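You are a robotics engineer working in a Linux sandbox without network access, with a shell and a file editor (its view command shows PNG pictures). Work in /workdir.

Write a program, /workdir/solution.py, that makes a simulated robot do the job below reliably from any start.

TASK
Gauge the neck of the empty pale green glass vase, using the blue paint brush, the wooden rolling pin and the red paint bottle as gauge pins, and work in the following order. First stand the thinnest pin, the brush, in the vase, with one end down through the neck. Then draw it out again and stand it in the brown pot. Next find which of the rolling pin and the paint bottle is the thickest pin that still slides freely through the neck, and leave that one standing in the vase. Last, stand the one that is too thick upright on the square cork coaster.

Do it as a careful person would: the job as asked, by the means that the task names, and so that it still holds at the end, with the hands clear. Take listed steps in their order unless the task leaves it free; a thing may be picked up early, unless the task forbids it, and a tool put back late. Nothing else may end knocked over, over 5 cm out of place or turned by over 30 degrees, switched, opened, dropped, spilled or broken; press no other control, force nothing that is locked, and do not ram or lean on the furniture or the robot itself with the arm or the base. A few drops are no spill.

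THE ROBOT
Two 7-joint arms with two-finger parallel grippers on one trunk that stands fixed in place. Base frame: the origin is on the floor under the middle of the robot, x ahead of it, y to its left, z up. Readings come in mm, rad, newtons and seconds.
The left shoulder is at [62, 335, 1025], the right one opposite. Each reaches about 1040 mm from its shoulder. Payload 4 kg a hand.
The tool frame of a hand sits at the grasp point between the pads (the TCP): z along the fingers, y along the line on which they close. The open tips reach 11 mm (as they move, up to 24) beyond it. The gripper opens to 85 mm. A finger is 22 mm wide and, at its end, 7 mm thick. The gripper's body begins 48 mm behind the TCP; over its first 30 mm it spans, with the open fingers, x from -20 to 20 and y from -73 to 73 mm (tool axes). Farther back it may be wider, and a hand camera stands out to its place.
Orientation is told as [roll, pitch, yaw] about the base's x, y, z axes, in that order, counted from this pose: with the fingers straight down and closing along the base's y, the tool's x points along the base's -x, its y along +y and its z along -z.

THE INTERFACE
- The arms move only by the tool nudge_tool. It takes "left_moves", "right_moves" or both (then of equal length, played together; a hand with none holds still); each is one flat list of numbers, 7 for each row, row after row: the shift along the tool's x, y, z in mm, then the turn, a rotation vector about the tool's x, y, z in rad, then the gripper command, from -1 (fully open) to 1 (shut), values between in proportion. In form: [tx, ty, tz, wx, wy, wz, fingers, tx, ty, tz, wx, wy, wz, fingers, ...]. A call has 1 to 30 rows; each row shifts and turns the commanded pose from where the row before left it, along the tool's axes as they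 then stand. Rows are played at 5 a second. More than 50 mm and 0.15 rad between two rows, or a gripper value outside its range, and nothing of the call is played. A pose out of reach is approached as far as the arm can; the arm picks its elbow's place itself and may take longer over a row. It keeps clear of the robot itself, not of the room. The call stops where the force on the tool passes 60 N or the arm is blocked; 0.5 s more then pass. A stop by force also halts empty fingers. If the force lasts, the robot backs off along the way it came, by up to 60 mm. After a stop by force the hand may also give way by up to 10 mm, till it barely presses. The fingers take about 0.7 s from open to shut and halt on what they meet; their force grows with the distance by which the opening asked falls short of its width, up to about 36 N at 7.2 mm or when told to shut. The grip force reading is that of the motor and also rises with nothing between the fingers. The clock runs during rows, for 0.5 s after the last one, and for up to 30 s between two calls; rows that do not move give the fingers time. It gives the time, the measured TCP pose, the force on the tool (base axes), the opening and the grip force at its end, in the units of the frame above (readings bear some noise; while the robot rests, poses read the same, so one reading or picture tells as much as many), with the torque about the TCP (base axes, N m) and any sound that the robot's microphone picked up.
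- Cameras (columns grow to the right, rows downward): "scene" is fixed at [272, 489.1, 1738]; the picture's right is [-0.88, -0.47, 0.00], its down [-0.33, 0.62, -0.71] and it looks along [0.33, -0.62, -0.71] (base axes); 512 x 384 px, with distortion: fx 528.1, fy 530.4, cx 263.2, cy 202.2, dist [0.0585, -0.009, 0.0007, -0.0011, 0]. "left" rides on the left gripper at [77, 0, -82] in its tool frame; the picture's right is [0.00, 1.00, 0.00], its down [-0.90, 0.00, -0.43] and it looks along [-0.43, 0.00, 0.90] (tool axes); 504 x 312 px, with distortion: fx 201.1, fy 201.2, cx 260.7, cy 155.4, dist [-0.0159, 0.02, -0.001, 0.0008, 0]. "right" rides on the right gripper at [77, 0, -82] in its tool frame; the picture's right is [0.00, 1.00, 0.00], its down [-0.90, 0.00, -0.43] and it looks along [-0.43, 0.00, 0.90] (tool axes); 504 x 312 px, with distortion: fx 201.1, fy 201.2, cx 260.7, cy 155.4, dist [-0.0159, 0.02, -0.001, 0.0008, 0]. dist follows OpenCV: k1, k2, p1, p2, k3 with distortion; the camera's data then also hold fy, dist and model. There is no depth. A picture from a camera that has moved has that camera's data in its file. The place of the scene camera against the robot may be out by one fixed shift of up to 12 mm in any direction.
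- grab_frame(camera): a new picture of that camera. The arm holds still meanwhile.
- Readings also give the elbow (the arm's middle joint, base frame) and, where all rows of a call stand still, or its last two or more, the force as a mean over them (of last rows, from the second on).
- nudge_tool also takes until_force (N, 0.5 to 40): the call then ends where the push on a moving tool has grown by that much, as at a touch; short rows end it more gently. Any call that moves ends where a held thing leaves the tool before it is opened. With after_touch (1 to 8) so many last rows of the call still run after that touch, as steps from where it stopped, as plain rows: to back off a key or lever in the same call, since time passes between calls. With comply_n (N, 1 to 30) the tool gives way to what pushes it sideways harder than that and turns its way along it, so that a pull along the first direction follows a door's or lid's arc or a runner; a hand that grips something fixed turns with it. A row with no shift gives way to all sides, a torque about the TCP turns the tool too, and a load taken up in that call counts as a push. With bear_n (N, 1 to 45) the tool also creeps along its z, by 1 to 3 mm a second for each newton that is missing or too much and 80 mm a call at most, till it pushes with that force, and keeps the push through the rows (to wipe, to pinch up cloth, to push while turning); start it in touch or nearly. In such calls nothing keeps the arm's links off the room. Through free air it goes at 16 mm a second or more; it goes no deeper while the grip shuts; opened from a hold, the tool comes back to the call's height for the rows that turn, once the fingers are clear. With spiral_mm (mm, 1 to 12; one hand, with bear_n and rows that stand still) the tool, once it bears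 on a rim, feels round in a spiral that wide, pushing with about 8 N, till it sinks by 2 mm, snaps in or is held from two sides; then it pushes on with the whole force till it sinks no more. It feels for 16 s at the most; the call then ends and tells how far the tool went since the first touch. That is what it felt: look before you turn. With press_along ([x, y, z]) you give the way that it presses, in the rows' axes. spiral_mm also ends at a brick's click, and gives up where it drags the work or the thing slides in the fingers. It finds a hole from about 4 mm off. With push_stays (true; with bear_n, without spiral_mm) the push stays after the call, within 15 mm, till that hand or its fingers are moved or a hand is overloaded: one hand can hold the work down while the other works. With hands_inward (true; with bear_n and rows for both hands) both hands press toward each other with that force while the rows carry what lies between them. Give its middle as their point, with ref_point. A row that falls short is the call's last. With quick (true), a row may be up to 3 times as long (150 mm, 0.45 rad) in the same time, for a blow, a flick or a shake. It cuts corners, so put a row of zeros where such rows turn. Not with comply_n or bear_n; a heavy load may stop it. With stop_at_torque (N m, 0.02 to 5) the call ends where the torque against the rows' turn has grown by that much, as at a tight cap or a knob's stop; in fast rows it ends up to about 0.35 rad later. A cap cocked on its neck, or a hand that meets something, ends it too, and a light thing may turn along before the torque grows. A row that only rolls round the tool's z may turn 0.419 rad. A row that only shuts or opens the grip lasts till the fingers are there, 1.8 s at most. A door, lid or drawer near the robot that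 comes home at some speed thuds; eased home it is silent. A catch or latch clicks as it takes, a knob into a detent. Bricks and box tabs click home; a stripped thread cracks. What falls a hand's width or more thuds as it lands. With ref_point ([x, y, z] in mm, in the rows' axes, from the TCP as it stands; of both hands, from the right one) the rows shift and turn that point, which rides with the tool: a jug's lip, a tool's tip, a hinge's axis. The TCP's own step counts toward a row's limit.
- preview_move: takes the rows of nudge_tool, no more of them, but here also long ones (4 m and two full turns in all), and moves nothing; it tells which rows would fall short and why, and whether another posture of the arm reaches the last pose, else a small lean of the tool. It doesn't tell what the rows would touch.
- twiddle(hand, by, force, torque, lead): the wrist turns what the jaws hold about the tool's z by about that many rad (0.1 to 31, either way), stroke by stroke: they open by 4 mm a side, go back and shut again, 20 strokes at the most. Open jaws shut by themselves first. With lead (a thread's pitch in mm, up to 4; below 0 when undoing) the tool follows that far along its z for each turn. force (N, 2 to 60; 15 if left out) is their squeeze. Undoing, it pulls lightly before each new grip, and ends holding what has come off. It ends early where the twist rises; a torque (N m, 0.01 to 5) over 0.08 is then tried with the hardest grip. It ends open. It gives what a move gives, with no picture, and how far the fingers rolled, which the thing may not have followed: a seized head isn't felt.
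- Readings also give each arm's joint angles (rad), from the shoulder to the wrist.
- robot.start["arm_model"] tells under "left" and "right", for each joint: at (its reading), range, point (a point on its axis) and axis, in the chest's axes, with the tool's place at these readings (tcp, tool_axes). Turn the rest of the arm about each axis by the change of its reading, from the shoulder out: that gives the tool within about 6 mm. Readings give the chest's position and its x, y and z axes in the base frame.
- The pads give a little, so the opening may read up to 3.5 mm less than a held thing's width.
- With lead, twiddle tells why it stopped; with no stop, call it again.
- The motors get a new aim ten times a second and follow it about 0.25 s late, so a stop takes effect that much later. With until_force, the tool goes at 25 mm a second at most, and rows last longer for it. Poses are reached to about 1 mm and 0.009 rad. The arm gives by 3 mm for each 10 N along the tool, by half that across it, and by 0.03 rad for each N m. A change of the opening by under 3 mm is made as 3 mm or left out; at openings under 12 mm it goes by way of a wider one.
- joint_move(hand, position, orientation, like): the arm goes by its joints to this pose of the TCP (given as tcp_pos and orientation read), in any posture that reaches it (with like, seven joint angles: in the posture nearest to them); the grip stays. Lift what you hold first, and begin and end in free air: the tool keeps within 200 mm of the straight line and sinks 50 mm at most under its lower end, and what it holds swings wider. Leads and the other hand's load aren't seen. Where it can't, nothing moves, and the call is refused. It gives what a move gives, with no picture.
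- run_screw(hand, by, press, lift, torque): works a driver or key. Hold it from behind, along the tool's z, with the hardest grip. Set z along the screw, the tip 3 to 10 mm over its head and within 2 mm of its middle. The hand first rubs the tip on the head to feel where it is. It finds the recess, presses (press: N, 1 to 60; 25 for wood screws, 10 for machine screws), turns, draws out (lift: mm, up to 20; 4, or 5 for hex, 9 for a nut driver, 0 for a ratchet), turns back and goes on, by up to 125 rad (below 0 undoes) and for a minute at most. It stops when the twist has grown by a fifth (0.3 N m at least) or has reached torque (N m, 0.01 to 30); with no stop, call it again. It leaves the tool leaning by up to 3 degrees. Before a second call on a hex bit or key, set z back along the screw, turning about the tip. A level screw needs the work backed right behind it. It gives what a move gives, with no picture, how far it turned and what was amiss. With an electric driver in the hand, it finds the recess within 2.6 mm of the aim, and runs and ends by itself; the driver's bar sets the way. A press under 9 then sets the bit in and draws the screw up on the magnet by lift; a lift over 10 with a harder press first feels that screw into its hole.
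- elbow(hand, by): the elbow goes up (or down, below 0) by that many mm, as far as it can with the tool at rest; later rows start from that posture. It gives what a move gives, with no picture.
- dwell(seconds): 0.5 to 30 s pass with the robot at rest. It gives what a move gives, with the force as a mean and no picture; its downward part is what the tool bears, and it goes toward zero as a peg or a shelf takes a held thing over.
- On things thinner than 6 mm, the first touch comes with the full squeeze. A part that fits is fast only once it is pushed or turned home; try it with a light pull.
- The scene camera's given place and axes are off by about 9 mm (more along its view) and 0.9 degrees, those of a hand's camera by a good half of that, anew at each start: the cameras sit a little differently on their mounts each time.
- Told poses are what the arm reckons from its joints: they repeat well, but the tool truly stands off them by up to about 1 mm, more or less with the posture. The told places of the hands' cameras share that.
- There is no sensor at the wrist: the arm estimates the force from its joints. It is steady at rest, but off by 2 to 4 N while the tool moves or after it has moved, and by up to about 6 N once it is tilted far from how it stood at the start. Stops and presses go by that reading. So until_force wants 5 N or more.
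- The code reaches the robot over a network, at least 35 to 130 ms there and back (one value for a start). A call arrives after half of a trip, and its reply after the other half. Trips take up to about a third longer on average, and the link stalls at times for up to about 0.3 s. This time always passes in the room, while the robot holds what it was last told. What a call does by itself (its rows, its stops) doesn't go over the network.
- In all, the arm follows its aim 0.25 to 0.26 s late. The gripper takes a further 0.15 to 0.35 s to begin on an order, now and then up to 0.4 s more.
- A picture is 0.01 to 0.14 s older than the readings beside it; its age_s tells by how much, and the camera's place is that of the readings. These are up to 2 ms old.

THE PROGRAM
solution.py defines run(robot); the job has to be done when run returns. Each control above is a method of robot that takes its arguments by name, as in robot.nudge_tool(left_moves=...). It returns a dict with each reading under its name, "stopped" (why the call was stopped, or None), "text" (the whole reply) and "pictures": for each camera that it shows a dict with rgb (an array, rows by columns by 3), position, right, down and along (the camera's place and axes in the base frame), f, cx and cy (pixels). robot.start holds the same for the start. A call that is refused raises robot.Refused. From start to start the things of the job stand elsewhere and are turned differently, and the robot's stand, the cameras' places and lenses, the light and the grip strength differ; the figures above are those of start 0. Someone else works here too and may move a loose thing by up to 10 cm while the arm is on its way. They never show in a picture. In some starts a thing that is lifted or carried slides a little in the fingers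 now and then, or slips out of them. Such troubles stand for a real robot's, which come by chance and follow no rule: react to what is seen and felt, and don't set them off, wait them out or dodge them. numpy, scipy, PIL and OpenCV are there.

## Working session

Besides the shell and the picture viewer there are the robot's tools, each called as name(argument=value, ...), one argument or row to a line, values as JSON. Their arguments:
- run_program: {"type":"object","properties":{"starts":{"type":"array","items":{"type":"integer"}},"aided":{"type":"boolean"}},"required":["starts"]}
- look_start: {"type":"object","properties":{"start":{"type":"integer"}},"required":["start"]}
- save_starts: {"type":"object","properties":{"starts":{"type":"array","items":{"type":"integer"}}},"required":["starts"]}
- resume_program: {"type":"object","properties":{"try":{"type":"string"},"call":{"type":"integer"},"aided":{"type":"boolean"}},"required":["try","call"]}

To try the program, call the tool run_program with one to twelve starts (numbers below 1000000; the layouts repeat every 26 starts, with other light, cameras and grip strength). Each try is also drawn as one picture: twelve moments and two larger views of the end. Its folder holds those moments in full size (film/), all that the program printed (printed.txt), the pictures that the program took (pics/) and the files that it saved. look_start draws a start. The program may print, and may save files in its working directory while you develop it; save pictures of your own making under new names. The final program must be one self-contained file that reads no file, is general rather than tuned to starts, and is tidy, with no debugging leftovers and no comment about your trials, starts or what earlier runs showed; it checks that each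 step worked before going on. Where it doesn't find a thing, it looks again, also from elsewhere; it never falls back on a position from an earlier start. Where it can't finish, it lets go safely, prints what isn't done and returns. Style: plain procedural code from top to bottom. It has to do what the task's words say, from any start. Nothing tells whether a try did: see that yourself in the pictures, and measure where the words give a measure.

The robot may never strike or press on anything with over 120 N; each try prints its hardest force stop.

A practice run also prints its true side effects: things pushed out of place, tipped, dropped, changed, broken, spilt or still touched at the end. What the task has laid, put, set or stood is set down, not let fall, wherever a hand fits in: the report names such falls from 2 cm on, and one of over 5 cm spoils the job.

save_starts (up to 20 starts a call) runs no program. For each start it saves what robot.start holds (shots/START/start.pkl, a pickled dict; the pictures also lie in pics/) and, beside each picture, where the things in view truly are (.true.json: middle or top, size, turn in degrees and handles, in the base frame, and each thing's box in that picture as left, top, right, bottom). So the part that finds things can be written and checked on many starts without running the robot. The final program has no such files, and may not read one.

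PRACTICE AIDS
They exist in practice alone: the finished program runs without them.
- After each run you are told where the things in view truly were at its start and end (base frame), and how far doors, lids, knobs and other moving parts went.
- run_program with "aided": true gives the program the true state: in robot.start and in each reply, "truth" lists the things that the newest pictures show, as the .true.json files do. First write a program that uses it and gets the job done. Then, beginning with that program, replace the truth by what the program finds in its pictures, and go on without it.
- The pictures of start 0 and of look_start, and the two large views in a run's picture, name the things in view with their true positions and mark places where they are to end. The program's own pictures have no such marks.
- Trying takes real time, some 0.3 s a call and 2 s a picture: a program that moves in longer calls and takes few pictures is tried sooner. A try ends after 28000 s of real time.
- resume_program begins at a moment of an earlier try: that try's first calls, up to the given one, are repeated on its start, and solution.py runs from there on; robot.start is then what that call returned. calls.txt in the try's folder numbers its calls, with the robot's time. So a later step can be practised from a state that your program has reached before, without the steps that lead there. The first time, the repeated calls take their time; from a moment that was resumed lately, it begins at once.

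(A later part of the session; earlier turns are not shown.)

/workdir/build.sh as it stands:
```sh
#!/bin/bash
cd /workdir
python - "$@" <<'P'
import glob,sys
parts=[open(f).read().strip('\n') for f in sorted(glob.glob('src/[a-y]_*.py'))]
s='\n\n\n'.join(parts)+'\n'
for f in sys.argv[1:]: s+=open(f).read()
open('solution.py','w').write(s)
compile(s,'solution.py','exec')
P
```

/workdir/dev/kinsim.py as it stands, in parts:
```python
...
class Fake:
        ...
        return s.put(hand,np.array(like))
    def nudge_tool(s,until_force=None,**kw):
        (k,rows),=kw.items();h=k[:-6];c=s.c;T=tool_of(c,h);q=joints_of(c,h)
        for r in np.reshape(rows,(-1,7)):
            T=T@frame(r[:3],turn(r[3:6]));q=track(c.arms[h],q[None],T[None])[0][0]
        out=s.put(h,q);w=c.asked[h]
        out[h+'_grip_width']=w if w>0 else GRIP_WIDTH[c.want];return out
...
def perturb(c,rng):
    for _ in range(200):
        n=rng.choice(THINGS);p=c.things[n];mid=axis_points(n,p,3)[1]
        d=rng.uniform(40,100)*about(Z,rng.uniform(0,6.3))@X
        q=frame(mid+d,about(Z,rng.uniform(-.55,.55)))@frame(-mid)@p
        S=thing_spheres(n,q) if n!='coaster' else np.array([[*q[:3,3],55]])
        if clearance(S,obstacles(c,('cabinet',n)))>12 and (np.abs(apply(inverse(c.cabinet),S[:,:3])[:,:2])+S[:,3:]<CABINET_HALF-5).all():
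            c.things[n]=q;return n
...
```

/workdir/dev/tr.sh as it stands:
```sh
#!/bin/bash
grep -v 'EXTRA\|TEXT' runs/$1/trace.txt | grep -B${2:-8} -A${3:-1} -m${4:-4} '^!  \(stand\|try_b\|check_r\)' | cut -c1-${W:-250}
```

```bash
cd /workdir; export OMP_NUM_THREADS=1 OPENBLAS_NUM_THREADS=1; sed -i 's/def nudge_tool(s,until_force=None,\*\*kw)/def nudge_tool(s,until_force=None,bear_n=None,**kw)/; s/n=rng.choice(THINGS)/n=rng.choice(THINGS+("brush","brush","rolling pin"))/' dev/kinsim.py; (python dev/kinsim.py $(seq 26 50) > dev/k1.txt 2>&1 &  python dev/kinsim.py $(seq 52 76) > dev/k2.txt 2>&1; wait); cat dev/k1.txt dev/k2.txt | cut -c1-260
```

```text
26 vase OK 34s bru>vas up5 in112(139) len299 | bru>pot up0 in31(31) len238 | bot>vas up0 in32(32) len452 | bot>top up0 in80(80) len405 | rol>vas up0 in102(143) len562 | bot>coa up0 in52(52) len143
27 pot OK 20s bru>vas up0 in78(78) len456 | bru>pot up2 in78(78) len157 | bot>vas up0 in78(78) len504 | bot>top up0 in78(78) len511 | rol>vas up90 in12(78) len727 | bot>coa up0 in80(80) len156
28 brush OK 9s bru>vas up1 in84(84) len652 | bru>pot up0 in47(47) len241 | bot>vas up0 in84(84) len396 | bot>top up0 in84(84) len408 | rol>vas up8 in27(27) len384 | bot>coa up0 in110(110) len127
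29 rolling pin OK 8s bru>vas up1 in17(17) len514 | bru>pot up0 in52(52) len237 | bot>vas up0 in53(63) len445 | bot>top up0 in37(63) len442 | rol>vas up5 in54(63) len331 | bot>coa up0 in74(74) len196
30 coaster OK 15s bru>vas up0 in90(145) len453 | bru>pot up0 in102(102) len149 | bot>vas up14 in59(60) len512 | bot>top up0 in60(60) len431 | rol>vas up0 in26(26) len358 | bot>coa up6 in60(60) len147
31 rolling pin OK 8s bru>vas up0 in108(151) len378 | bru>pot up0 in63(63) len193 | bot>vas up0 in112(112) len290 | bot>top up0 in112(112) len302 | rol>vas up2 in105(167) len380 | bot>coa up0 in43(43) len256
32 coaster OK 23s bru>vas up41 in-22(37) len583 | bru>pot up0 in37(37) len283 | bot>vas up0 in37(37) len414 | bot>top up0 in31(37) len418 | rol>vas up18 in37(37) len462 | bot>coa up2 in80(80) len126
33 bottle OK 12s bru>vas up2 in21(64) len492 | bru>pot up0 in64(64) len173 | bot>vas up0 in64(64) len367 | bot>top up0 in64(64) len387 | rol>vas up0 in64(64) len363 | bot>coa up0 in70(70) len156
34 pot OK 13s bru>vas up0 in68(68) len494 | bru>pot up0 in68(68) len251 | bot>vas up18 in68(68) len573 | bot>top up4 in68(68) len509 | rol>vas up0 in68(68) len439 | bot>coa up1 in55(55) len156
35 pot OK 11s bru>vas up0 in90(90) len307 | bru>pot up0 in75(75) len192 | bot>vas up0 in58(58) len382 | bot>top up0 in70(70) len398 | rol>vas up0 in107(115) len337 | bot>coa up0 in59(59) len237
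36 bottle OK 40s bru>vas up0 in69(69) len378 | bru>pot up0 in49(49) len279 | bot>vas up0 in57(57) len475 | bot>top up0 in57(57) len476 | rol>vas up0 in69(69) len370 | bot>coa up0 in44(44) len233
37 pot OK 12s bru>vas up0 in86(90) len393 | bru>pot up0 in76(76) len197 | bot>vas up0 in85(90) len445 | bot>top up0 in87(90) len448 | rol>vas up3 in90(90) len354 | bot>coa up0 in49(49) len118
38 coaster OK 10s bru>vas up0 in-2(42) len525 | bru>pot up0 in42(42) len212 | bot>vas up0 in42(42) len479 | bot>top up0 in42(42) len477 | rol>vas up0 in42(42) len390 | bot>coa up0 in70(70) len121
39 coaster OK 19s bru>vas up0 in111(111) len319 | bru>pot up1 in33(33) len194 | bot>vas up0 in50(53) len362 | bot>top up0 in33(53) len386 | rol>vas up0 in111(111) len444 | bot>coa up0 in53(53) len186
40 pot OK 10s bru>vas up0 in49(53) len386 | bru>pot up1 in44(44) len228 | bot>vas up3 in68(83) len335 | bot>top up13 in59(83) len363 | rol>vas up0 in76(116) len311 | bot>coa up0 in49(49) len154
41 brush OK 33s bru>vas up0 in85(85) len391 | bru>pot up0 in47(47) len168 | bot>vas up0 in53(53) len491 | bot>top up0 in80(80) len462 | rol>vas up0 in85(85) len450 | bot>coa up8 in80(80) len169
42 brush OK 14s bru>vas up0 in41(76) len417 | bru>pot up0 in76(76) len158 | bot>vas up0 in76(76) len485 | bot>top up0 in76(76) len475 | rol>vas up0 in76(76) len520 | bot>coa up0 in68(68) len223
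43 brush OK 8s bru>vas up13 in19(34) len401 | bru>pot up0 in34(34) len280 | bot>vas up8 in34(34) len510 | bot>top up0 in34(34) len517 | rol>vas up0 in34(34) len420 | bot>coa up0 in37(37) len137
44 vase OK 8s bru>vas up0 in86(86) len445 | bru>pot up0 in90(90) len161 | bot>vas up0 in77(77) len383 | bot>top up0 in70(70) len369 | rol>vas up0 in90(90) len314 | bot>coa up0 in70(70) len197
45 brush OK 12s bru>vas up0 in34(39) len454 | bru>pot up0 in39(39) len273 | bot>vas up0 in39(39) len423 | bot>top up0 in39(39) len399 | rol>vas up0 in39(39) len413 | bot>coa up3 in39(39) len125
46 brush OK 21s bru>vas up3 in51(59) len375 | bru>pot up0 in59(59) len195 | bot>vas up0 in59(59) len338 | bot>top up0 in59(59) len345 | rol>vas up0 in59(59) len356 | bot>coa up0 in111(111) len119
47 coaster OK 22s bru>vas up1 in90(90) len420 | bru>pot up0 in87(87) len173 | bot>vas up0 in45(45) len513 | bot>top up0 in80(80) len479 | rol>vas up0 in90(90) len362 | bot>coa up0 in63(63) len190
48 vase OK 7s bru>vas up5 in55(66) len399 | bru>pot up0 in63(63) len182 | bot>vas up0 in59(59) len533 | bot>top up0 in66(66) len539 | rol>vas up4 in66(66) len465 | bot>coa up0 in70(70) len213
49 pot OK 10s bru>vas up4 in58(72) len336 | bru>pot up0 in45(48) len173 | bot>vas up0 in40(40) len544 | bot>top up0 in70(70) len499 | rol>vas up0 in72(72) len381 | bot>coa up0 in54(54) len244
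50 rolling pin OK 11s bru>vas up0 in83(83) len327 | bru>pot up4 in83(83) len174 | bot>vas up8 in45(45) len535 | bot>top up2 in45(45) len553 | rol>vas up16 in83(83) len469 | bot>coa up0 in43(45) len482
52 rolling pin OK 17s bru>vas up0 in92(92) len327 | bru>pot up0 in31(31) len243 | bot>vas up0 in32(32) len502 | bot>top up0 in80(80) len459 | rol>vas up2 in89(92) len431 | bot>coa up0 in52(52) len196
53 pot OK 9s bru>vas up0 in78(78) len354 | bru>pot up0 in71(71) len235 | bot>vas up0 in78(78) len502 | bot>top up0 in78(78) len525 | rol>vas up0 in78(78) len449 | bot>coa up0 in80(80) len156
54 coaster OK 10s bru>vas up0 in59(84) len311 | bru>pot up0 in47(47) len238 | bot>vas up0 in84(84) len393 | bot>top up0 in84(84) len398 | rol>vas up0 in25(25) len381 | bot>coa up0 in110(110) len153
55 vase OK 9s bru>vas up0 in17(17) len494 | bru>pot up0 in52(52) len216 | bot>vas up0 in46(54) len470 | bot>top up0 in46(54) len476 | rol>vas up7 in54(54) len361 | bot>coa up0 in74(74) len196
56 vase OK 9s bru>vas up0 in96(96) len342 | bru>pot up0 in96(96) len195 | bot>vas up0 in60(60) len481 | bot>top up0 in60(60) len481 | rol>vas up0 in26(26) len362 | bot>coa up1 in60(60) len175
57 pot OK 10s bru>vas up0 in112(151) len312 | bru>pot up0 in59(59) len179 | bot>vas up0 in112(112) len294 | bot>top up0 in112(112) len307 | rol>vas up0 in125(157) len308 | bot>coa up21 in43(43) len273
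58 coaster OK 16s bru>vas up41 in-22(37) len583 | bru>pot up0 in37(37) len283 | bot>vas up0 in37(37) len414 | bot>top up0 in37(37) len430 | rol>vas up197 in-6(37) len816 | bot>coa up0 in78(78) len112
59 brush OK 10s bru>vas up0 in64(64) len346 | bru>pot up0 in64(64) len185 | bot>vas up0 in64(64) len416 | bot>top up0 in64(64) len416 | rol>vas up0 in64(64) len409 | bot>coa up0 in71(71) len164
60 rolling pin OK 7s bru>vas up0 in40(68) len357 | bru>pot up0 in68(68) len201 | bot>vas up0 in68(68) len491 | bot>top up0 in68(68) len498 | rol>vas up0 in68(68) len482 | bot>coa up0 in55(55) len156
61 bottle OK 12s bru>vas up1 in72(90) len518 | bru>pot up0 in49(49) len225 | bot>vas up0 in104(104) len406 | bot>top up0 in104(104) len401 | rol>vas up1 in78(115) len378 | bot>coa up0 in59(59) len203
62 brush OK 28s bru>vas up0 in69(69) len395 | bru>pot up0 in49(49) len290 | bot>vas up0 in69(69) len436 | bot>top up0 in69(69) len427 | rol>vas up0 in69(69) len334 | bot>coa up0 in44(44) len247
63 brush OK 13s bru>vas up19 in74(90) len449 | bru>pot up0 in41(41) len269 | bot>vas up2 in77(90) len456 | bot>top up3 in73(90) len469 | rol>vas up0 in90(90) len376 | bot>coa up0 in49(49) len118
64 brush OK 9s bru>vas up0 in42(42) len366 | bru>pot up0 in42(42) len222 | bot>vas up0 in42(42) len475 | bot>top up0 in42(42) len462 | rol>vas up0 in42(42) len507 | bot>coa up0 in95(95) len141
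65 pot OK 11s bru>vas up4 in70(111) len573 | bru>pot up0 in51(51) len198 | bot>vas up1 in53(53) len365 | bot>top up0 in53(53) len362 | rol>vas up7 in111(111) len468 | bot>coa up3 in53(53) len151
66 brush OK 13s bru>vas up0 in68(68) len378 | bru>pot up0 in78(78) len202 | bot>vas up0 in81(83) len320 | bot>top up0 in79(83) len328 | rol>vas up16 in107(116) len442 | bot>coa up0 in49(49) len155
67 brush OK 18s bru>vas up5 in81(85) len304 | bru>pot up0 in47(47) len174 | bot>vas up0 in53(53) len491 | bot>top up0 in80(80) len462 | rol>vas up6 in75(85) len520 | bot>coa up8 in80(80) len169
68 rolling pin OK 10s bru>vas up0 in67(76) len331 | bru>pot up0 in76(76) len177 | bot>vas up0 in76(76) len469 | bot>top up0 in76(76) len497 | rol>vas up0 in76(76) len414 | bot>coa up0 in68(68) len223
69 pot OK 9s bru>vas up0 in34(34) len398 | bru>pot up0 in34(34) len317 | bot>vas up11 in34(34) len521 | bot>top up0 in34(34) len526 | rol>vas up0 in34(34) len446 | bot>coa up0 in37(37) len138
70 bottle OK 9s bru>vas up0 in62(85) len712 | bru>pot up0 in85(85) len137 | bot>vas up6 in34(34) len387 | bot>top up0 in34(34) len391 | rol>vas up0 in85(85) len455 | bot>coa up0 in34(34) len264
71 bottle OK 11s bru>vas up0 in32(39) len419 | bru>pot up0 in39(39) len285 | bot>vas up2 in39(39) len430 | bot>top up0 in39(39) len412 | rol>vas up0 in39(39) len382 | bot>coa up0 in39(39) len125
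72 brush OK 12s bru>vas up0 in50(59) len415 | bru>pot up0 in59(59) len180 | bot>vas up0 in59(59) len338 | bot>top up0 in59(59) len345 | rol>vas up0 in59(59) len413 | bot>coa up0 in111(111) len119
73 rolling pin OK 31s bru>vas up1 in90(90) len420 | bru>pot up0 in87(87) len173 | bot>vas up0 in45(45) len513 | bot>top up0 in80(80) len479 | rol>vas up0 in90(90) len384 | bot>coa up0 in72(73) len124
74 rolling pin OK 23s bru>vas up0 in66(88) len418 | bru>pot up0 in63(63) len231 | bot>vas up0 in59(59) len483 | bot>top up0 in59(59) len492 | rol>vas up1 in92(92) len457 | bot>coa up0 in59(59) len198
75 rolling pin OK 37s bru>vas up2 in55(72) len340 | bru>pot up0 in72(72) len180 | bot>vas up15 in40(40) len551 | bot>top up0 in70(70) len543 | rol>vas up0 in72(72) len413 | bot>coa up0 in54(54) len243
76 rolling pin OK 11s bru>vas up0 in83(83) len327 | bru>pot up4 in83(83) len174 | bot>vas up8 in45(45) len535 | bot>top up3 in45(45) len535 | rol>vas up6 in72(83) len577 | bot>coa up0 in45(45) len465
```

```bash
cd /workdir; ./build.sh dev/tail.py
```

```text
(no output)
```

run_program(
  starts=[7,11,12,13,14,15,16,17,18,19,20,21],
  aided=true,
)

```text
start 7: the program ran to its end; ended at 450 s after 313 calls; force stops 0; side effects: none; picture: runs/015_start7/film.png
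truly, at the start (base frame, mm): paint brush middle [644.0, -102.0, 934.0], turned 61.0 degrees; daisy vase top [729.0, 120.0, 935.0], turned -51.0 degrees; pinch pot top [581.0, 77.0, 935.0], turned 100.0 degrees; rolling pin middle [778.0, -70.0, 947.0], turned 45.0 degrees; paint bottle middle [790.0, -266.0, 1016.0], turned -24.0 degrees; cork coaster middle [861.0, -119.0, 932.0], turned -65.0 degrees; glazed pot middle [581.0, 77.0, 965.0], turned 100.0 degrees; daisy vase middle [729.0, 120.0, 998.0], turned -51.0 degrees
truly, at the end (base frame, mm): paint brush middle [558.0, 117.0, 1029.0], turned 120.0 degrees; daisy vase top [729.0, 120.0, 935.0], turned -51.0 degrees; pinch pot top [581.0, 77.0, 935.0], turned 100.0 degrees; rolling pin middle [728.0, 120.0, 1075.0], turned 158.0 degrees; paint bottle middle [860.0, -117.0, 1020.0], turned 0.0 degrees; cork coaster middle [860.0, -119.0, 932.0], turned -65.0 degrees; glazed pot middle [581.0, 77.0, 965.0], turned 100.0 degrees; daisy vase middle [729.0, 120.0, 998.0], turned -51.0 degrees
Done: find the things.
Mishap: the brush did not come free.
Done: stand the brush in the vase.
Done: draw the brush out and stand it in the pot.
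The bottle is too thick: the neck stops it 14 mm down.
Done: try the bottle in the neck.
Done: put the bottle aside.
Done: slide the rolling pin through the neck and leave it in the vase.
Done: stand the bottle on the coaster.
Done: check the result with the hands clear.

start 11: the program ran to its end; ended at 621 s after 463 calls; force stops 0; side effects: none; picture: runs/015_start11/film.png
truly, at the start (base frame, mm): paint brush middle [735.0, -96.0, 934.0], turned -131.0 degrees; daisy vase top [577.0, 164.0, 935.0], turned -80.0 degrees; rolling pin middle [667.0, -68.0, 947.0], turned 47.0 degrees; paint bottle middle [798.0, -197.0, 1016.0], turned -127.0 degrees; cork coaster middle [907.0, -154.0, 932.0], turned 21.0 degrees; glazed pot middle [439.0, -30.0, 965.0], turned -145.0 degrees; daisy vase middle [577.0, 164.0, 998.0], turned -80.0 degrees
truly, at the end (base frame, mm): paint brush middle [413.0, 9.0, 1027.0], turned 124.0 degrees; daisy vase top [576.0, 165.0, 935.0], turned -81.0 degrees; pinch pot top [439.0, -30.0, 935.0], turned -145.0 degrees; rolling pin middle [578.0, 166.0, 1075.0], turned 38.0 degrees; paint bottle middle [908.0, -155.0, 1020.0], turned -96.0 degrees; cork coaster middle [907.0, -155.0, 932.0], turned 21.0 degrees; daisy vase middle [576.0, 165.0, 998.0], turned -81.0 degrees; glazed pot middle [439.0, -30.0, 965.0], turned -145.0 degrees
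Done: find the things.
Mishap: the brush slipped out of the fingers.
Mishap: the brush did not come free.
Done: stand the brush in the vase.
Done: draw the brush out and stand it in the pot.
Mishap: the bottle slipped out of the fingers.
Mishap: the bottle slipped out of the fingers.
The bottle is too thick: the neck stops it 12 mm down.
Done: try the bottle in the neck.
Done: put the bottle aside.
Mishap: the rolling pin slipped out of the fingers.
Done: slide the rolling pin through the neck and leave it in the vase.
Mishap: the rolling pin has moved.
Mishap: the brush has moved.
Done: stand the bottle on the coaster.
Done: check the result with the hands clear.

start 12: the program ran to its end; ended at 545 s after 384 calls; force stops 0; side effects: none; picture: runs/015_start12/film.png
truly, at the start (base frame, mm): paint brush middle [653.0, -22.0, 934.0], turned 47.0 degrees; daisy vase top [667.0, 213.0, 935.0], turned 7.0 degrees; pinch pot top [527.0, 79.0, 935.0], turned 155.0 degrees; rolling pin middle [742.0, -35.0, 947.0], turned 45.0 degrees; paint bottle middle [767.0, -230.0, 1016.0], turned -180.0 degrees; cork coaster middle [858.0, -105.0, 932.0], turned 39.0 degrees; glazed pot middle [527.0, 79.0, 965.0], turned 155.0 degrees; daisy vase middle [667.0, 213.0, 998.0], turned 7.0 degrees
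truly, at the end (base frame, mm): paint brush middle [550.0, 40.0, 1029.0], turned -61.0 degrees; daisy vase top [667.0, 213.0, 935.0], turned 7.0 degrees; pinch pot top [527.0, 79.0, 935.0], turned 155.0 degrees; rolling pin middle [667.0, 215.0, 1075.0], turned -107.0 degrees; paint bottle middle [858.0, -104.0, 1020.0], turned -151.0 degrees; cork coaster middle [858.0, -105.0, 932.0], turned 39.0 degrees; glazed pot middle [527.0, 79.0, 965.0], turned 155.0 degrees; daisy vase middle [667.0, 213.0, 998.0], turned 7.0 degrees
Done: find the things.
Mishap: the brush did not come free.
Done: stand the brush in the vase.
Done: draw the brush out and stand it in the pot.
The bottle is too thick: the neck stops it 17 mm down.
Done: try the bottle in the neck.
Done: put the bottle aside.
Mishap: the rolling pin slipped out of the fingers.
Mishap: the rolling pin slipped out of the fingers.
Done: slide the rolling pin through the neck and leave it in the vase.
Done: stand the bottle on the coaster.
Done: check the result with the hands clear.

start 13: the program ran to its end; ended at 551 s after 387 calls; force stops 0; side effects: none; picture: runs/015_start13/film.png
truly, at the start (base frame, mm): paint brush middle [679.0, 28.0, 934.0], turned 45.0 degrees; pinch pot top [540.0, -1.0, 935.0], turned -141.0 degrees; rolling pin middle [745.0, 4.0, 947.0], turned 55.0 degrees; paint bottle middle [905.0, 31.0, 1016.0], turned 82.0 degrees; cork coaster middle [915.0, -119.0, 932.0], turned -53.0 degrees; daisy vase middle [598.0, 159.0, 998.0], turned -86.0 degrees; glazed pot middle [540.0, -1.0, 965.0], turned -141.0 degrees
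truly, at the end (base frame, mm): paint brush middle [586.0, -6.0, 1027.0], turned -6.0 degrees; daisy vase top [598.0, 159.0, 935.0], turned -86.0 degrees; pinch pot top [540.0, -1.0, 935.0], turned -141.0 degrees; rolling pin middle [599.0, 159.0, 1075.0], turned -4.0 degrees; paint bottle middle [915.0, -119.0, 1020.0], turned 73.0 degrees; cork coaster middle [915.0, -119.0, 932.0], turned -53.0 degrees; glazed pot middle [540.0, -1.0, 965.0], turned -141.0 degrees; daisy vase middle [598.0, 159.0, 998.0], turned -86.0 degrees
Done: find the things.
Mishap: the rolling pin has moved.
Mishap: the brush did not come free.
Done: stand the brush in the vase.
Done: draw the brush out and stand it in the pot.
The bottle is too thick: the neck stops it 13 mm down.
Done: try the bottle in the neck.
Done: put the bottle aside.
Done: slide the rolling pin through the neck and leave it in the vase.
Mishap: the bottle could not be carried to the coaster as it was held.
Done: stand the bottle on the coaster.
Done: check the result with the hands clear.

start 14: the program ran to its end; ended at 467 s after 325 calls; force stops 0; side effects: none; picture: runs/015_start14/film.png
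truly, at the start (base frame, mm): paint brush middle [588.0, -91.0, 934.0], turned -65.0 degrees; daisy vase top [618.0, 146.0, 935.0], turned 72.0 degrees; pinch pot top [445.0, 123.0, 935.0], turned 109.0 degrees; rolling pin middle [738.0, 37.0, 947.0], turned 49.0 degrees; paint bottle middle [858.0, -36.0, 1016.0], turned 73.0 degrees; cork coaster middle [809.0, -182.0, 932.0], turned 126.0 degrees; glazed pot middle [445.0, 123.0, 965.0], turned 109.0 degrees; daisy vase middle [618.0, 146.0, 998.0], turned 72.0 degrees
truly, at the end (base frame, mm): paint brush middle [423.0, 163.0, 1029.0], turned 120.0 degrees; daisy vase top [618.0, 146.0, 935.0], turned 72.0 degrees; pinch pot top [445.0, 123.0, 935.0], turned 109.0 degrees; rolling pin middle [618.0, 144.0, 1075.0], turned 108.0 degrees; paint bottle middle [809.0, -180.0, 1020.0], turned 50.0 degrees; cork coaster middle [809.0, -182.0, 932.0], turned 126.0 degrees; glazed pot middle [445.0, 123.0, 965.0], turned 109.0 degrees; daisy vase middle [618.0, 146.0, 998.0], turned 72.0 degrees
Done: find the things.
Mishap: the brush did not come free.
Done: stand the brush in the vase.
Done: draw the brush out and stand it in the pot.
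The bottle is too thick: the neck stops it 14 mm down.
Done: try the bottle in the neck.
Done: put the bottle aside.
Done: slide the rolling pin through the neck and leave it in the vase.
Done: stand the bottle on the coaster.
Done: check the result with the hands clear.

start 15: the program ran to its end; ended at 122 s after 86 calls; force stops 0; side effects: none; picture: runs/015_start15/film.png
truly, at the start (base frame, mm): paint brush middle [660.0, 86.0, 934.0], turned 41.0 degrees; daisy vase top [526.0, 124.0, 935.0], turned -54.0 degrees; pinch pot top [511.0, -23.0, 935.0], turned 159.0 degrees; rolling pin middle [655.0, -25.0, 947.0], turned -134.0 degrees; paint bottle middle [891.0, -165.0, 1016.0], turned 92.0 degrees; cork coaster middle [829.0, -12.0, 932.0], turned 116.0 degrees; daisy vase middle [526.0, 124.0, 998.0], turned -54.0 degrees; glazed pot middle [511.0, -23.0, 965.0], turned 159.0 degrees; bunch of daisies middle [729.0, 459.0, 948.0], turned -45.0 degrees
truly, at the end (base frame, mm): paint brush middle [631.0, 3.0, 933.0], turned 41.0 degrees; daisy vase top [526.0, 124.0, 935.0], turned -54.0 degrees; rolling pin middle [655.0, -25.0, 947.0], turned -134.0 degrees; paint bottle middle [891.0, -165.0, 1016.0], turned 92.0 degrees; cork coaster middle [829.0, -12.0, 932.0], turned 116.0 degrees; daisy vase middle [526.0, 124.0, 998.0], turned -54.0 degrees; glazed pot middle [511.0, -23.0, 965.0], turned 159.0 degrees
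Done: find the things.
Mishap: the brush has moved.
Mishap: the brush cannot be reached.
Mishap: the brush cannot be reached.
Mishap: the brush cannot be reached.
Mishap: the brush cannot be reached.
Mishap: the brush cannot be reached.
Mishap: the brush cannot be reached.
Mishap: the brush cannot be reached.
Not done: stand the brush in the vase; draw the brush out and stand it in the pot; try the bottle in the neck; put the bottle aside; slide the rolling pin through the neck and leave it in the vase; stand the bottle on the coaster; check the result with the hands clear.

start 16: the program ran to its end; ended at 477 s after 333 calls; force stops 0; side effects: none; picture: runs/015_start16/film.png
truly, at the start (base frame, mm): paint brush middle [570.0, -45.0, 934.0], turned 42.0 degrees; daisy vase top [501.0, 111.0, 935.0], turned -33.0 degrees; pinch pot top [489.0, -24.0, 935.0], turned 34.0 degrees; rolling pin middle [707.0, -70.0, 947.0], turned 45.0 degrees; paint bottle middle [729.0, -251.0, 1016.0], turned -93.0 degrees; cork coaster middle [898.0, -126.0, 932.0], turned -143.0 degrees; daisy vase middle [501.0, 111.0, 998.0], turned -33.0 degrees; glazed pot middle [489.0, -24.0, 965.0], turned 34.0 degrees
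truly, at the end (base frame, mm): paint brush middle [535.0, -25.0, 1029.0], turned 0.0 degrees; daisy vase top [501.0, 111.0, 935.0], turned -33.0 degrees; rolling pin middle [500.0, 111.0, 1075.0], turned -155.0 degrees; paint bottle middle [897.0, -125.0, 1020.0], turned -79.0 degrees; cork coaster middle [898.0, -126.0, 932.0], turned -143.0 degrees; daisy vase middle [501.0, 111.0, 998.0], turned -33.0 degrees; glazed pot middle [490.0, -24.0, 965.0], turned 33.0 degrees; bunch of daisies middle [694.0, 424.0, 948.0], turned -45.0 degrees
Done: find the things.
Mishap: the brush did not come free.
Done: stand the brush in the vase.
Done: draw the brush out and stand it in the pot.
The bottle is too thick: the neck stops it 13 mm down.
Done: try the bottle in the neck.
Done: put the bottle aside.
Mishap: the rolling pin has moved.
Done: slide the rolling pin through the neck and leave it in the vase.
Done: stand the bottle on the coaster.
Done: check the result with the hands clear.

start 17: the program ran to its end; ended at 151 s after 103 calls; force stops 0; side effects: none; picture: runs/015_start17/film.png
truly, at the start (base frame, mm): paint brush middle [709.0, -71.0, 934.0], turned -135.0 degrees; daisy vase top [641.0, 180.0, 935.0], turned 46.0 degrees; pinch pot top [553.0, -71.0, 935.0], turned 100.0 degrees; rolling pin middle [742.0, -106.0, 947.0], turned 45.0 degrees; paint bottle middle [706.0, -303.0, 1016.0], turned 168.0 degrees; cork coaster middle [777.0, -186.0, 932.0], turned -144.0 degrees; glazed pot middle [553.0, -71.0, 965.0], turned 100.0 degrees; daisy vase middle [641.0, 180.0, 998.0], turned 46.0 degrees
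truly, at the end (base frame, mm): paint brush middle [737.0, -215.0, 955.0], turned -44.0 degrees; daisy vase top [641.0, 180.0, 935.0], turned 46.0 degrees; pinch pot top [553.0, -71.0, 935.0], turned 100.0 degrees; rolling pin middle [752.0, -115.0, 946.0], turned 45.0 degrees; paint bottle middle [706.0, -303.0, 1016.0], turned 168.0 degrees; cork coaster middle [777.0, -186.0, 932.0], turned -144.0 degrees; daisy vase middle [641.0, 180.0, 998.0], turned 46.0 degrees; glazed pot middle [553.0, -71.0, 965.0], turned 100.0 degrees; bunch of daisies middle [729.0, 389.0, 948.0], turned -45.0 degrees
Done: find the things.
Mishap: the brush slipped out of the fingers.
Mishap: the brush cannot be reached.
Mishap: the brush cannot be reached.
Mishap: the brush cannot be reached.
Mishap: the brush cannot be reached.
Mishap: the brush cannot be reached.
Mishap: the brush cannot be reached.
Mishap: the brush cannot be reached.
Not done: stand the brush in the vase; draw the brush out and stand it in the pot; try the bottle in the neck; put the bottle aside; slide the rolling pin through the neck and leave it in the vase; stand the bottle on the coaster; check the result with the hands clear.

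start 18: the program ran to its end; ended at 421 s after 318 calls; force stops 0; side effects: none; picture: runs/015_start18/film.png
truly, at the start (base frame, mm): paint brush middle [595.0, -51.0, 934.0], turned 46.0 degrees; daisy vase top [671.0, 148.0, 935.0], turned -133.0 degrees; pinch pot top [580.0, 82.0, 935.0], turned 1.0 degrees; rolling pin middle [670.0, -44.0, 947.0], turned 44.0 degrees; paint bottle middle [769.0, -238.0, 1016.0], turned -130.0 degrees; cork coaster middle [911.0, -117.0, 932.0], turned -60.0 degrees; glazed pot middle [580.0, 82.0, 965.0], turned 1.0 degrees; daisy vase middle [671.0, 148.0, 998.0], turned -133.0 degrees
truly, at the end (base frame, mm): paint brush middle [558.0, 121.0, 1030.0], turned 119.0 degrees; daisy vase top [671.0, 148.0, 935.0], turned -133.0 degrees; pinch pot top [580.0, 82.0, 935.0], turned 1.0 degrees; rolling pin middle [671.0, 149.0, 1075.0], turned 90.0 degrees; paint bottle middle [910.0, -116.0, 1020.0], turned -114.0 degrees; cork coaster middle [911.0, -117.0, 932.0], turned -60.0 degrees; glazed pot middle [580.0, 82.0, 965.0], turned 1.0 degrees; daisy vase middle [671.0, 148.0, 998.0], turned -133.0 degrees
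Done: find the things.
Mishap: the brush did not come free.
Done: stand the brush in the vase.
Done: draw the brush out and stand it in the pot.
The bottle is too thick: the neck stops it 13 mm down.
Done: try the bottle in the neck.
Done: put the bottle aside.
Done: slide the rolling pin through the neck and leave it in the vase.
Done: stand the bottle on the coaster.
Done: check the result with the hands clear.

start 19: the program ran to its end; ended at 451 s after 317 calls; force stops 0; side effects: none; picture: runs/015_start19/film.png
truly, at the start (base frame, mm): paint brush middle [528.0, 25.0, 934.0], turned 59.0 degrees; daisy vase top [626.0, 188.0, 935.0], turned 52.0 degrees; pinch pot top [395.0, 74.0, 935.0], turned -172.0 degrees; rolling pin middle [780.0, -39.0, 947.0], turned 124.0 degrees; paint bottle middle [682.0, -177.0, 1016.0], turned -129.0 degrees; cork coaster middle [702.0, -295.0, 932.0], turned -124.0 degrees; glazed pot middle [395.0, 74.0, 965.0], turned -172.0 degrees; daisy vase middle [626.0, 188.0, 998.0], turned 52.0 degrees
truly, at the end (base frame, mm): paint brush middle [373.0, 112.0, 1029.0], turned 121.0 degrees; daisy vase top [626.0, 188.0, 935.0], turned 52.0 degrees; pinch pot top [396.0, 73.0, 935.0], turned -173.0 degrees; rolling pin middle [625.0, 186.0, 1075.0], turned 71.0 degrees; paint bottle middle [703.0, -295.0, 1020.0], turned -164.0 degrees; cork coaster middle [702.0, -295.0, 932.0], turned -124.0 degrees; glazed pot middle [396.0, 73.0, 965.0], turned -173.0 degrees; daisy vase middle [626.0, 188.0, 998.0], turned 52.0 degrees
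Done: find the things.
Done: stand the brush in the vase.
Done: draw the brush out and stand it in the pot.
The bottle is too thick: the neck stops it 12 mm down.
Done: try the bottle in the neck.
Done: put the bottle aside.
Done: slide the rolling pin through the neck and leave it in the vase.
Done: stand the bottle on the coaster.
Done: check the result with the hands clear.

start 20: the program ran to its end; ended at 432 s after 327 calls; force stops 0; side effects: none; picture: runs/015_start20/film.png
truly, at the start (base frame, mm): paint brush middle [562.0, 2.0, 934.0], turned 72.0 degrees; daisy vase top [642.0, 214.0, 935.0], turned -60.0 degrees; pinch pot top [484.0, 179.0, 935.0], turned -32.0 degrees; rolling pin middle [707.0, 0.0, 947.0], turned 45.0 degrees; paint bottle middle [722.0, -94.0, 1016.0], turned -29.0 degrees; cork coaster middle [837.0, -66.0, 932.0], turned 68.0 degrees; glazed pot middle [484.0, 179.0, 965.0], turned -32.0 degrees; daisy vase middle [642.0, 214.0, 998.0], turned -60.0 degrees; bunch of daisies middle [694.0, 495.0, 948.0], turned -45.0 degrees
truly, at the end (base frame, mm): paint brush middle [463.0, 219.0, 1029.0], turned 118.0 degrees; daisy vase top [642.0, 214.0, 935.0], turned -60.0 degrees; pinch pot top [484.0, 179.0, 935.0], turned -32.0 degrees; rolling pin middle [643.0, 214.0, 1075.0], turned -142.0 degrees; paint bottle middle [837.0, -67.0, 1020.0], turned -29.0 degrees; cork coaster middle [837.0, -66.0, 932.0], turned 68.0 degrees; glazed pot middle [484.0, 179.0, 965.0], turned -32.0 degrees; daisy vase middle [642.0, 214.0, 998.0], turned -60.0 degrees
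Done: find the things.
Mishap: the brush has moved.
Done: stand the brush in the vase.
Done: draw the brush out and stand it in the pot.
The bottle is too thick: the neck stops it 13 mm down.
Done: try the bottle in the neck.
Done: put the bottle aside.
Done: slide the rolling pin through the neck and leave it in the vase.
Done: stand the bottle on the coaster.
Done: check the result with the hands clear.

start 21: the program ran to its end; ended at 498 s after 321 calls; force stops 0; side effects: none; picture: runs/015_start21/film.png
truly, at the start (base frame, mm): paint brush middle [621.0, 55.0, 934.0], turned 45.0 degrees; daisy vase top [613.0, 199.0, 935.0], turned 72.0 degrees; pinch pot top [503.0, 98.0, 935.0], turned 107.0 degrees; rolling pin middle [658.0, -62.0, 947.0], turned -161.0 degrees; paint bottle middle [824.0, -243.0, 1016.0], turned -155.0 degrees; cork coaster middle [897.0, -131.0, 932.0], turned -9.0 degrees; glazed pot middle [503.0, 98.0, 965.0], turned 107.0 degrees; daisy vase middle [613.0, 199.0, 998.0], turned 72.0 degrees
truly, at the end (base frame, mm): paint brush middle [482.0, 140.0, 1029.0], turned 120.0 degrees; daisy vase top [613.0, 199.0, 935.0], turned 72.0 degrees; pinch pot top [503.0, 98.0, 935.0], turned 107.0 degrees; rolling pin middle [612.0, 200.0, 1075.0], turned -62.0 degrees; paint bottle middle [897.0, -133.0, 1020.0], turned -145.0 degrees; cork coaster middle [897.0, -131.0, 932.0], turned -9.0 degrees; glazed pot middle [503.0, 98.0, 965.0], turned 107.0 degrees; daisy vase middle [613.0, 199.0, 998.0], turned 72.0 degrees
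Done: find the things.
Done: stand the brush in the vase.
Done: draw the brush out and stand it in the pot.
The bottle is too thick: the neck stops it 13 mm down.
Done: try the bottle in the neck.
Done: put the bottle aside.
Done: slide the rolling pin through the neck and leave it in the vase.
Done: stand the bottle on the coaster.
Done: check the result with the hands clear.
```

```bash
cd /workdir; cp -r src dev/src_015; W=220 dev/tr.sh 015_start14 8 8 1; echo; W=260 dev/tr.sh 015_start17 16 6 2; echo;  W=260 dev/tr.sh 015_start15 8 6 2
```

```text
LOOK 4 #63 3.6s pot [0,0,0] s1.00 d0.6 | vas [0,-1,0] s0.80 d0.4 | coa [0,0,0] s0.97 d0.4 | bot [0,-1,0] s0.61 d0.4 t0/0 | rol [1,1,0] s0.98 d0.2 t90/0 | bru [1,-1,1] s0.84 d0.5 t90/0
  #64 t104 nudge r n1 ufNone [ 612.6 -143.   954.2] F [ 2.   2.2 -1.1] w 14.7 0.0 q [ 0.3  0.7 -0.   1.1  0.   1.3  1.7] 
  #65 t105 nudge r n2 ufNone [ 612.6 -143.   954.2] F [ 2.1  2.4 -0.9] w 14.7 0.7 q [ 0.3  0.7 -0.   1.1  0.   1.3  1.7] 
  #66 t106 nudge r n4 ufNone [ 612.7 -143.   954.2] F [0.1 1.3 7. ] w 14.7 0.1 q [ 0.3  0.7 -0.   1.1  0.   1.3  1.7] 
  #67 t112 nudge r n1 ufNone [ 612.2 -143.2  954.1] F [-1.2  1.4  7.5] w 7.7 3.4 q [ 0.3  0.7 -0.   1.1  0.   1.3  1.7] 
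  #68 t113 nudge r n2 ufNone [ 612.2 -143.2  954.1] F [-1.2  1.4  7.5] w 7.7 3.4 q [ 0.3  0.7 -0.   1.1  0.   1.3  1.7] 
  #69 t116 nudge r n14 uf13.0 [ 613.4 -143.4 1018.7] F [ 2.7  0.6 -1. ] w 7.7 3.6 q [ 0.3  0.7 -0.   0.9  0.   1.5  1.7] 
!  pick the brush did not come free
!  stand the brush did not come free
> back_off ['left'] # 69
> back_off ['right'] # 69
> stand ['brush', 'vase'] # 69
> carry ['vase'] # 69
> watch ['left'] # 69
  #70 t118 joint l n0 ufNone [ 482.1  238.1 1172.9] F [ 0.   0.9 -0.9] w 85.1 0.0 q [ 0.   0.1  0.3  1.7 -0.8  1.4  1.3] 
  #71 t120 joint l n0 ufNone [ 361.   382.7 1244. ] F [ 0.5  1.  -1.9] w 85.1 0.1 q [-0.1 -0.3  0.8  1.8 -0.8  1.5  1.1] 
  #72 t122 joint l n0 ufNone [ 207.6  436.1 1281.2] F [ 0.7  1.  -3. ] w 85.1 0.0 q [-0.2 -0.6  1.2  2.  -0.8  1.7  0.9] 

< feel_down True
LOOK 4 #64 5.4s pot [-1,-1,0] s0.78 d0.3 | vas [0,0,0] s0.94 d0.4 | coa [2,-3,0] s0.95 d0.2 | bot [1,-1,0] s0.83 d0.5 t0/0 | rol [1,-1,0] s0.74 d0.5 t90/0 | bru [-1,-2,1] s0.82 d0.5 t90/0
  #65 t106 nudge r n1 ufNone [ 665.9 -115.1  955.4] F [0.4 0.1 1.5] w 14.3 0.2 q [ 0.3  0.8 -0.   1.  -0.1  1.3  0.5] 
  #66 t107 nudge r n2 ufNone [ 665.9 -115.1  955.4] F [0.6 0.3 1.9] w 14.3 0.4 q [ 0.3  0.8 -0.   1.  -0.1  1.3  0.5] 
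  #67 t109 nudge r n4 ufNone [ 665.8 -115.1  955.4] F [-0.2 -0.3  6. ] w 14.3 0.1 q [ 0.3  0.8 -0.   1.  -0.1  1.3  0.5] 
  #68 t110 nudge r n1 ufNone [ 666.  -114.5  955.4] F [-2.1  1.   6.5] w 7.5 22.1 q [ 0.3  0.8 -0.   1.  -0.1  1.3  0.5] 
  #69 t112 nudge r n2 ufNone [ 666.1 -114.5  955.4] F [-2.1  1.   6.3] w 7.5 22.1 q [ 0.3  0.8 -0.   1.  -0.1  1.3  0.5] 
  #70 t115 nudge r n15 uf13.0 [ 666.3 -114.8 1021.5] F [-1.2 -2.  -0.3] w 7.5 21.5 q [ 0.3  0.8 -0.   0.8 -0.1  1.5  0.5] 
> carry ['vase'] # 70
> watch ['left'] # 70
  #71 t118 joint l n0 ufNone [ 376.8   79.7 1317.2] F [ 2.5 -0.9 -0.5] w 85.3 0.0 q [ 0.  -0.   0.1  1.5 -1.   1.6  0.7] 
  #72 t121 joint l n0 ufNone [ 361.4  361.6 1324.5] F [ 4.2 -1.2  2. ] w 85.3 0.0 q [-0.5 -0.4  0.4  1.8 -1.   1.4  0.6] 
< watch True
  #73 t123 joint r n0 ufNone [ 679.9 -161.9 1092.6] F [-0.7  1.3 -1.5] w 7.3 22.1 q [0.5 0.7 0.  0.8 0.5 1.5 0.9] 
  #74 t126 joint r n0 ufNone [ 692.5 -172.8 1216.4] F [1.9 1.1 0.3] w 0.0 16.7 q [0.7 0.6 0.1 0.9 0.9 1.5 1.3] stopped (right hand): the held thing left the tool; the commanded pose is now the measured one
!  carry the brush slipped out of the fingers
!  stand the brush slipped out of the fingers
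> back_off ['left'] # 74
> back_off ['right'] # 74
  #75 t127 nudge r n1 ufNone [ 692.6 -172.9 1216.3] F [ 2.   0.9 -0.1] w 26.0 0.1 q [0.7 0.6 0.1 0.9 0.9 1.5 1.3] 
  #76 t128 nudge r n2 ufNone [ 692.6 -172.9 1216.3] F [ 2.1  1.  -0.2] w 26.0 0.2 q [0.7 0.6 0.1 0.9 0.9 1.5 1.3] 
  #77 t132 nudge r n15 uf9.0 [ 648.  -130.4 1258.5] F [ 1.2  1.2 -0.9] w 26.0 0.1 q [0.8 0.6 0.1 0.7 0.9 1.6 1.4] 
  #78 t133 nudge r n1 ufNone [ 647.9 -130.6 1258.7] F [ 1.1  1.1 -1.1] w 85.3 0.0 q [0.8 0.6 0.1 0.7 0.9 1.6 1.4] 
  #79 t134 nudge r n2 ufNone [ 647.9 -130.6 1258.6] F [ 1.1  1.  -1. ] w 85.3 0.0 q [0.8 0.6 0.1 0.7 0.9 1.6 1.4] 
> stand ['brush', 'vase'] # 79
LOOK 5 #82 2.7s pot [-1,-1,0] s0.93 d0.4 | vas [-1,0,0] s0.95 d0.4 | coa [1,-1,0] s0.86 d0.5 | bot [0,-1,0] s0.83 d0.6 t0/0 | rol [0,0,1] s0.76 d0.7 t90/45 | bru [-11,-11,-20] s0.51 d0.7 t90/90
> pick ['brush', 'vase'] # 82
> plan_pick ['brush', 'vase'] # 82
> plan_pick ['brush', 'top'] # 82
!  pick the brush cannot be reached
!  stand the brush cannot be reached
> back_off ['left'] # 82
> back_off ['right'] # 82
> stand ['brush', 'vase'] # 82
LOOK 6 #85 3.0s pot [-1,-1,0] s0.93 d0.4 | vas [-1,0,0] s0.95 d0.4 | coa [1,-1,0] s0.87 d0.5 | bot [0,-1,0] s0.81 d0.6 t0/0 | rol [1,0,1] s0.77 d0.7 t90/45 | bru [-11,-11,-20] s0.52 d0.7 t90/90
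> pick ['brush', 'vase'] # 85
> plan_pick ['brush', 'vase'] # 85

  #49 t89 joint l n0 ufNone [ 503.9  192.7 1152.7] F [ 0.7 -0.5 -0.3] w 85.2 0.1 q [ 0.   0.4 -0.1  1.1 -0.3  1.7  1.7] 
  #50 t91 joint l n0 ufNone [ 685.3  108.2 1029. ] F [0.9 0.1 0. ] w 85.2 0.1 q [ 0.4  0.8 -0.   0.6  0.2  1.5  2. ] 
  #51 t93 nudge l n1 ufNone [ 685.3  108.3 1028.8] F [ 0.8 -0.1 -0.1] w 27.5 0.0 q [ 0.4  0.8 -0.   0.7  0.2  1.5  2. ] 
  #52 t94 nudge l n2 ufNone [ 685.3  108.3 1028.8] F [ 0.9 -0.1 -0.2] w 27.5 0.0 q [ 0.4  0.8 -0.   0.7  0.2  1.5  2. ] 
LOOK 2 #55 3.8s pot [0,-1,0] s0.81 d0.3 | vas [0,0,0] s0.79 d0.3 | coa [1,-1,0] s0.93 d0.3 | bot [1,0,0] s0.87 d0.7 t0/0 | rol [1,0,0] s0.97 d0.3 t90/0 | bru [0,0,0] s0.97 d0.4 t90/0
  #56 t97 nudge l n8 uf9.0 [692.2 114.1 997.4] F [ 1.4 -0.6 -0.4] w 27.5 0.1 q [ 0.4  0.9 -0.   0.7  0.3  1.5  2. ] 
LOOK 3 #59 1.9s pot [0,-1,0] s0.78 d0.3 | vas [0,0,0] s0.81 d0.4 | coa [1,-1,0] s0.90 d0.3 | bot [1,0,0] s0.87 d0.7 t0/0 | rol [1,0,0] s0.97 d0.3 t90/0 | bru [2,5,1] s0.68 d0.5 t90/30
!  pick the brush has moved
!  stand the brush has moved
> back_off ['left'] # 59
  #60 t100 nudge l n1 ufNone [692.1 113.8 997.8] F [ 1.4 -0.6 -0.4] w 85.2 0.1 q [ 0.4  0.9 -0.   0.7  0.3  1.5  2. ] 
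  #61 t101 nudge l n2 ufNone [692.1 113.8 997.8] F [ 1.4 -0.6 -0.4] w 85.2 0.1 q [ 0.4  0.9 -0.   0.7  0.3  1.5  2. ] 
> back_off ['right'] # 61
> stand ['brush', 'vase'] # 61
LOOK 4 #64 3.1s pot [0,-1,0] s0.79 d0.3 | vas [0,0,0] s0.81 d0.4 | coa [1,-1,0] s0.93 d0.3 | bot [1,0,0] s0.87 d0.7 t0/0 | rol [1,0,0] s0.96 d0.4 t90/0 | bru [0,-1,1] s0.81 d0.3 t90/30
> pick ['brush', 'vase'] # 64
> plan_pick ['brush', 'vase'] # 64
> plan_pick ['brush', 'top'] # 64
!  pick the brush cannot be reached
!  stand the brush cannot be reached
> back_off ['left'] # 64
> back_off ['right'] # 64
> stand ['brush', 'vase'] # 64
LOOK 5 #67 3.3s pot [0,-1,0] s0.80 d0.3 | vas [0,0,0] s0.77 d0.4 | coa [1,-1,0] s0.95 d0.3 | bot [1,0,0] s0.87 d0.7 t0/0 | rol [1,1,0] s0.97 d0.3 t90/0 | bru [0,-1,1] s0.84 d0.3 t90/30
> pick ['brush', 'vase'] # 67
> plan_pick ['brush', 'vase'] # 67
```

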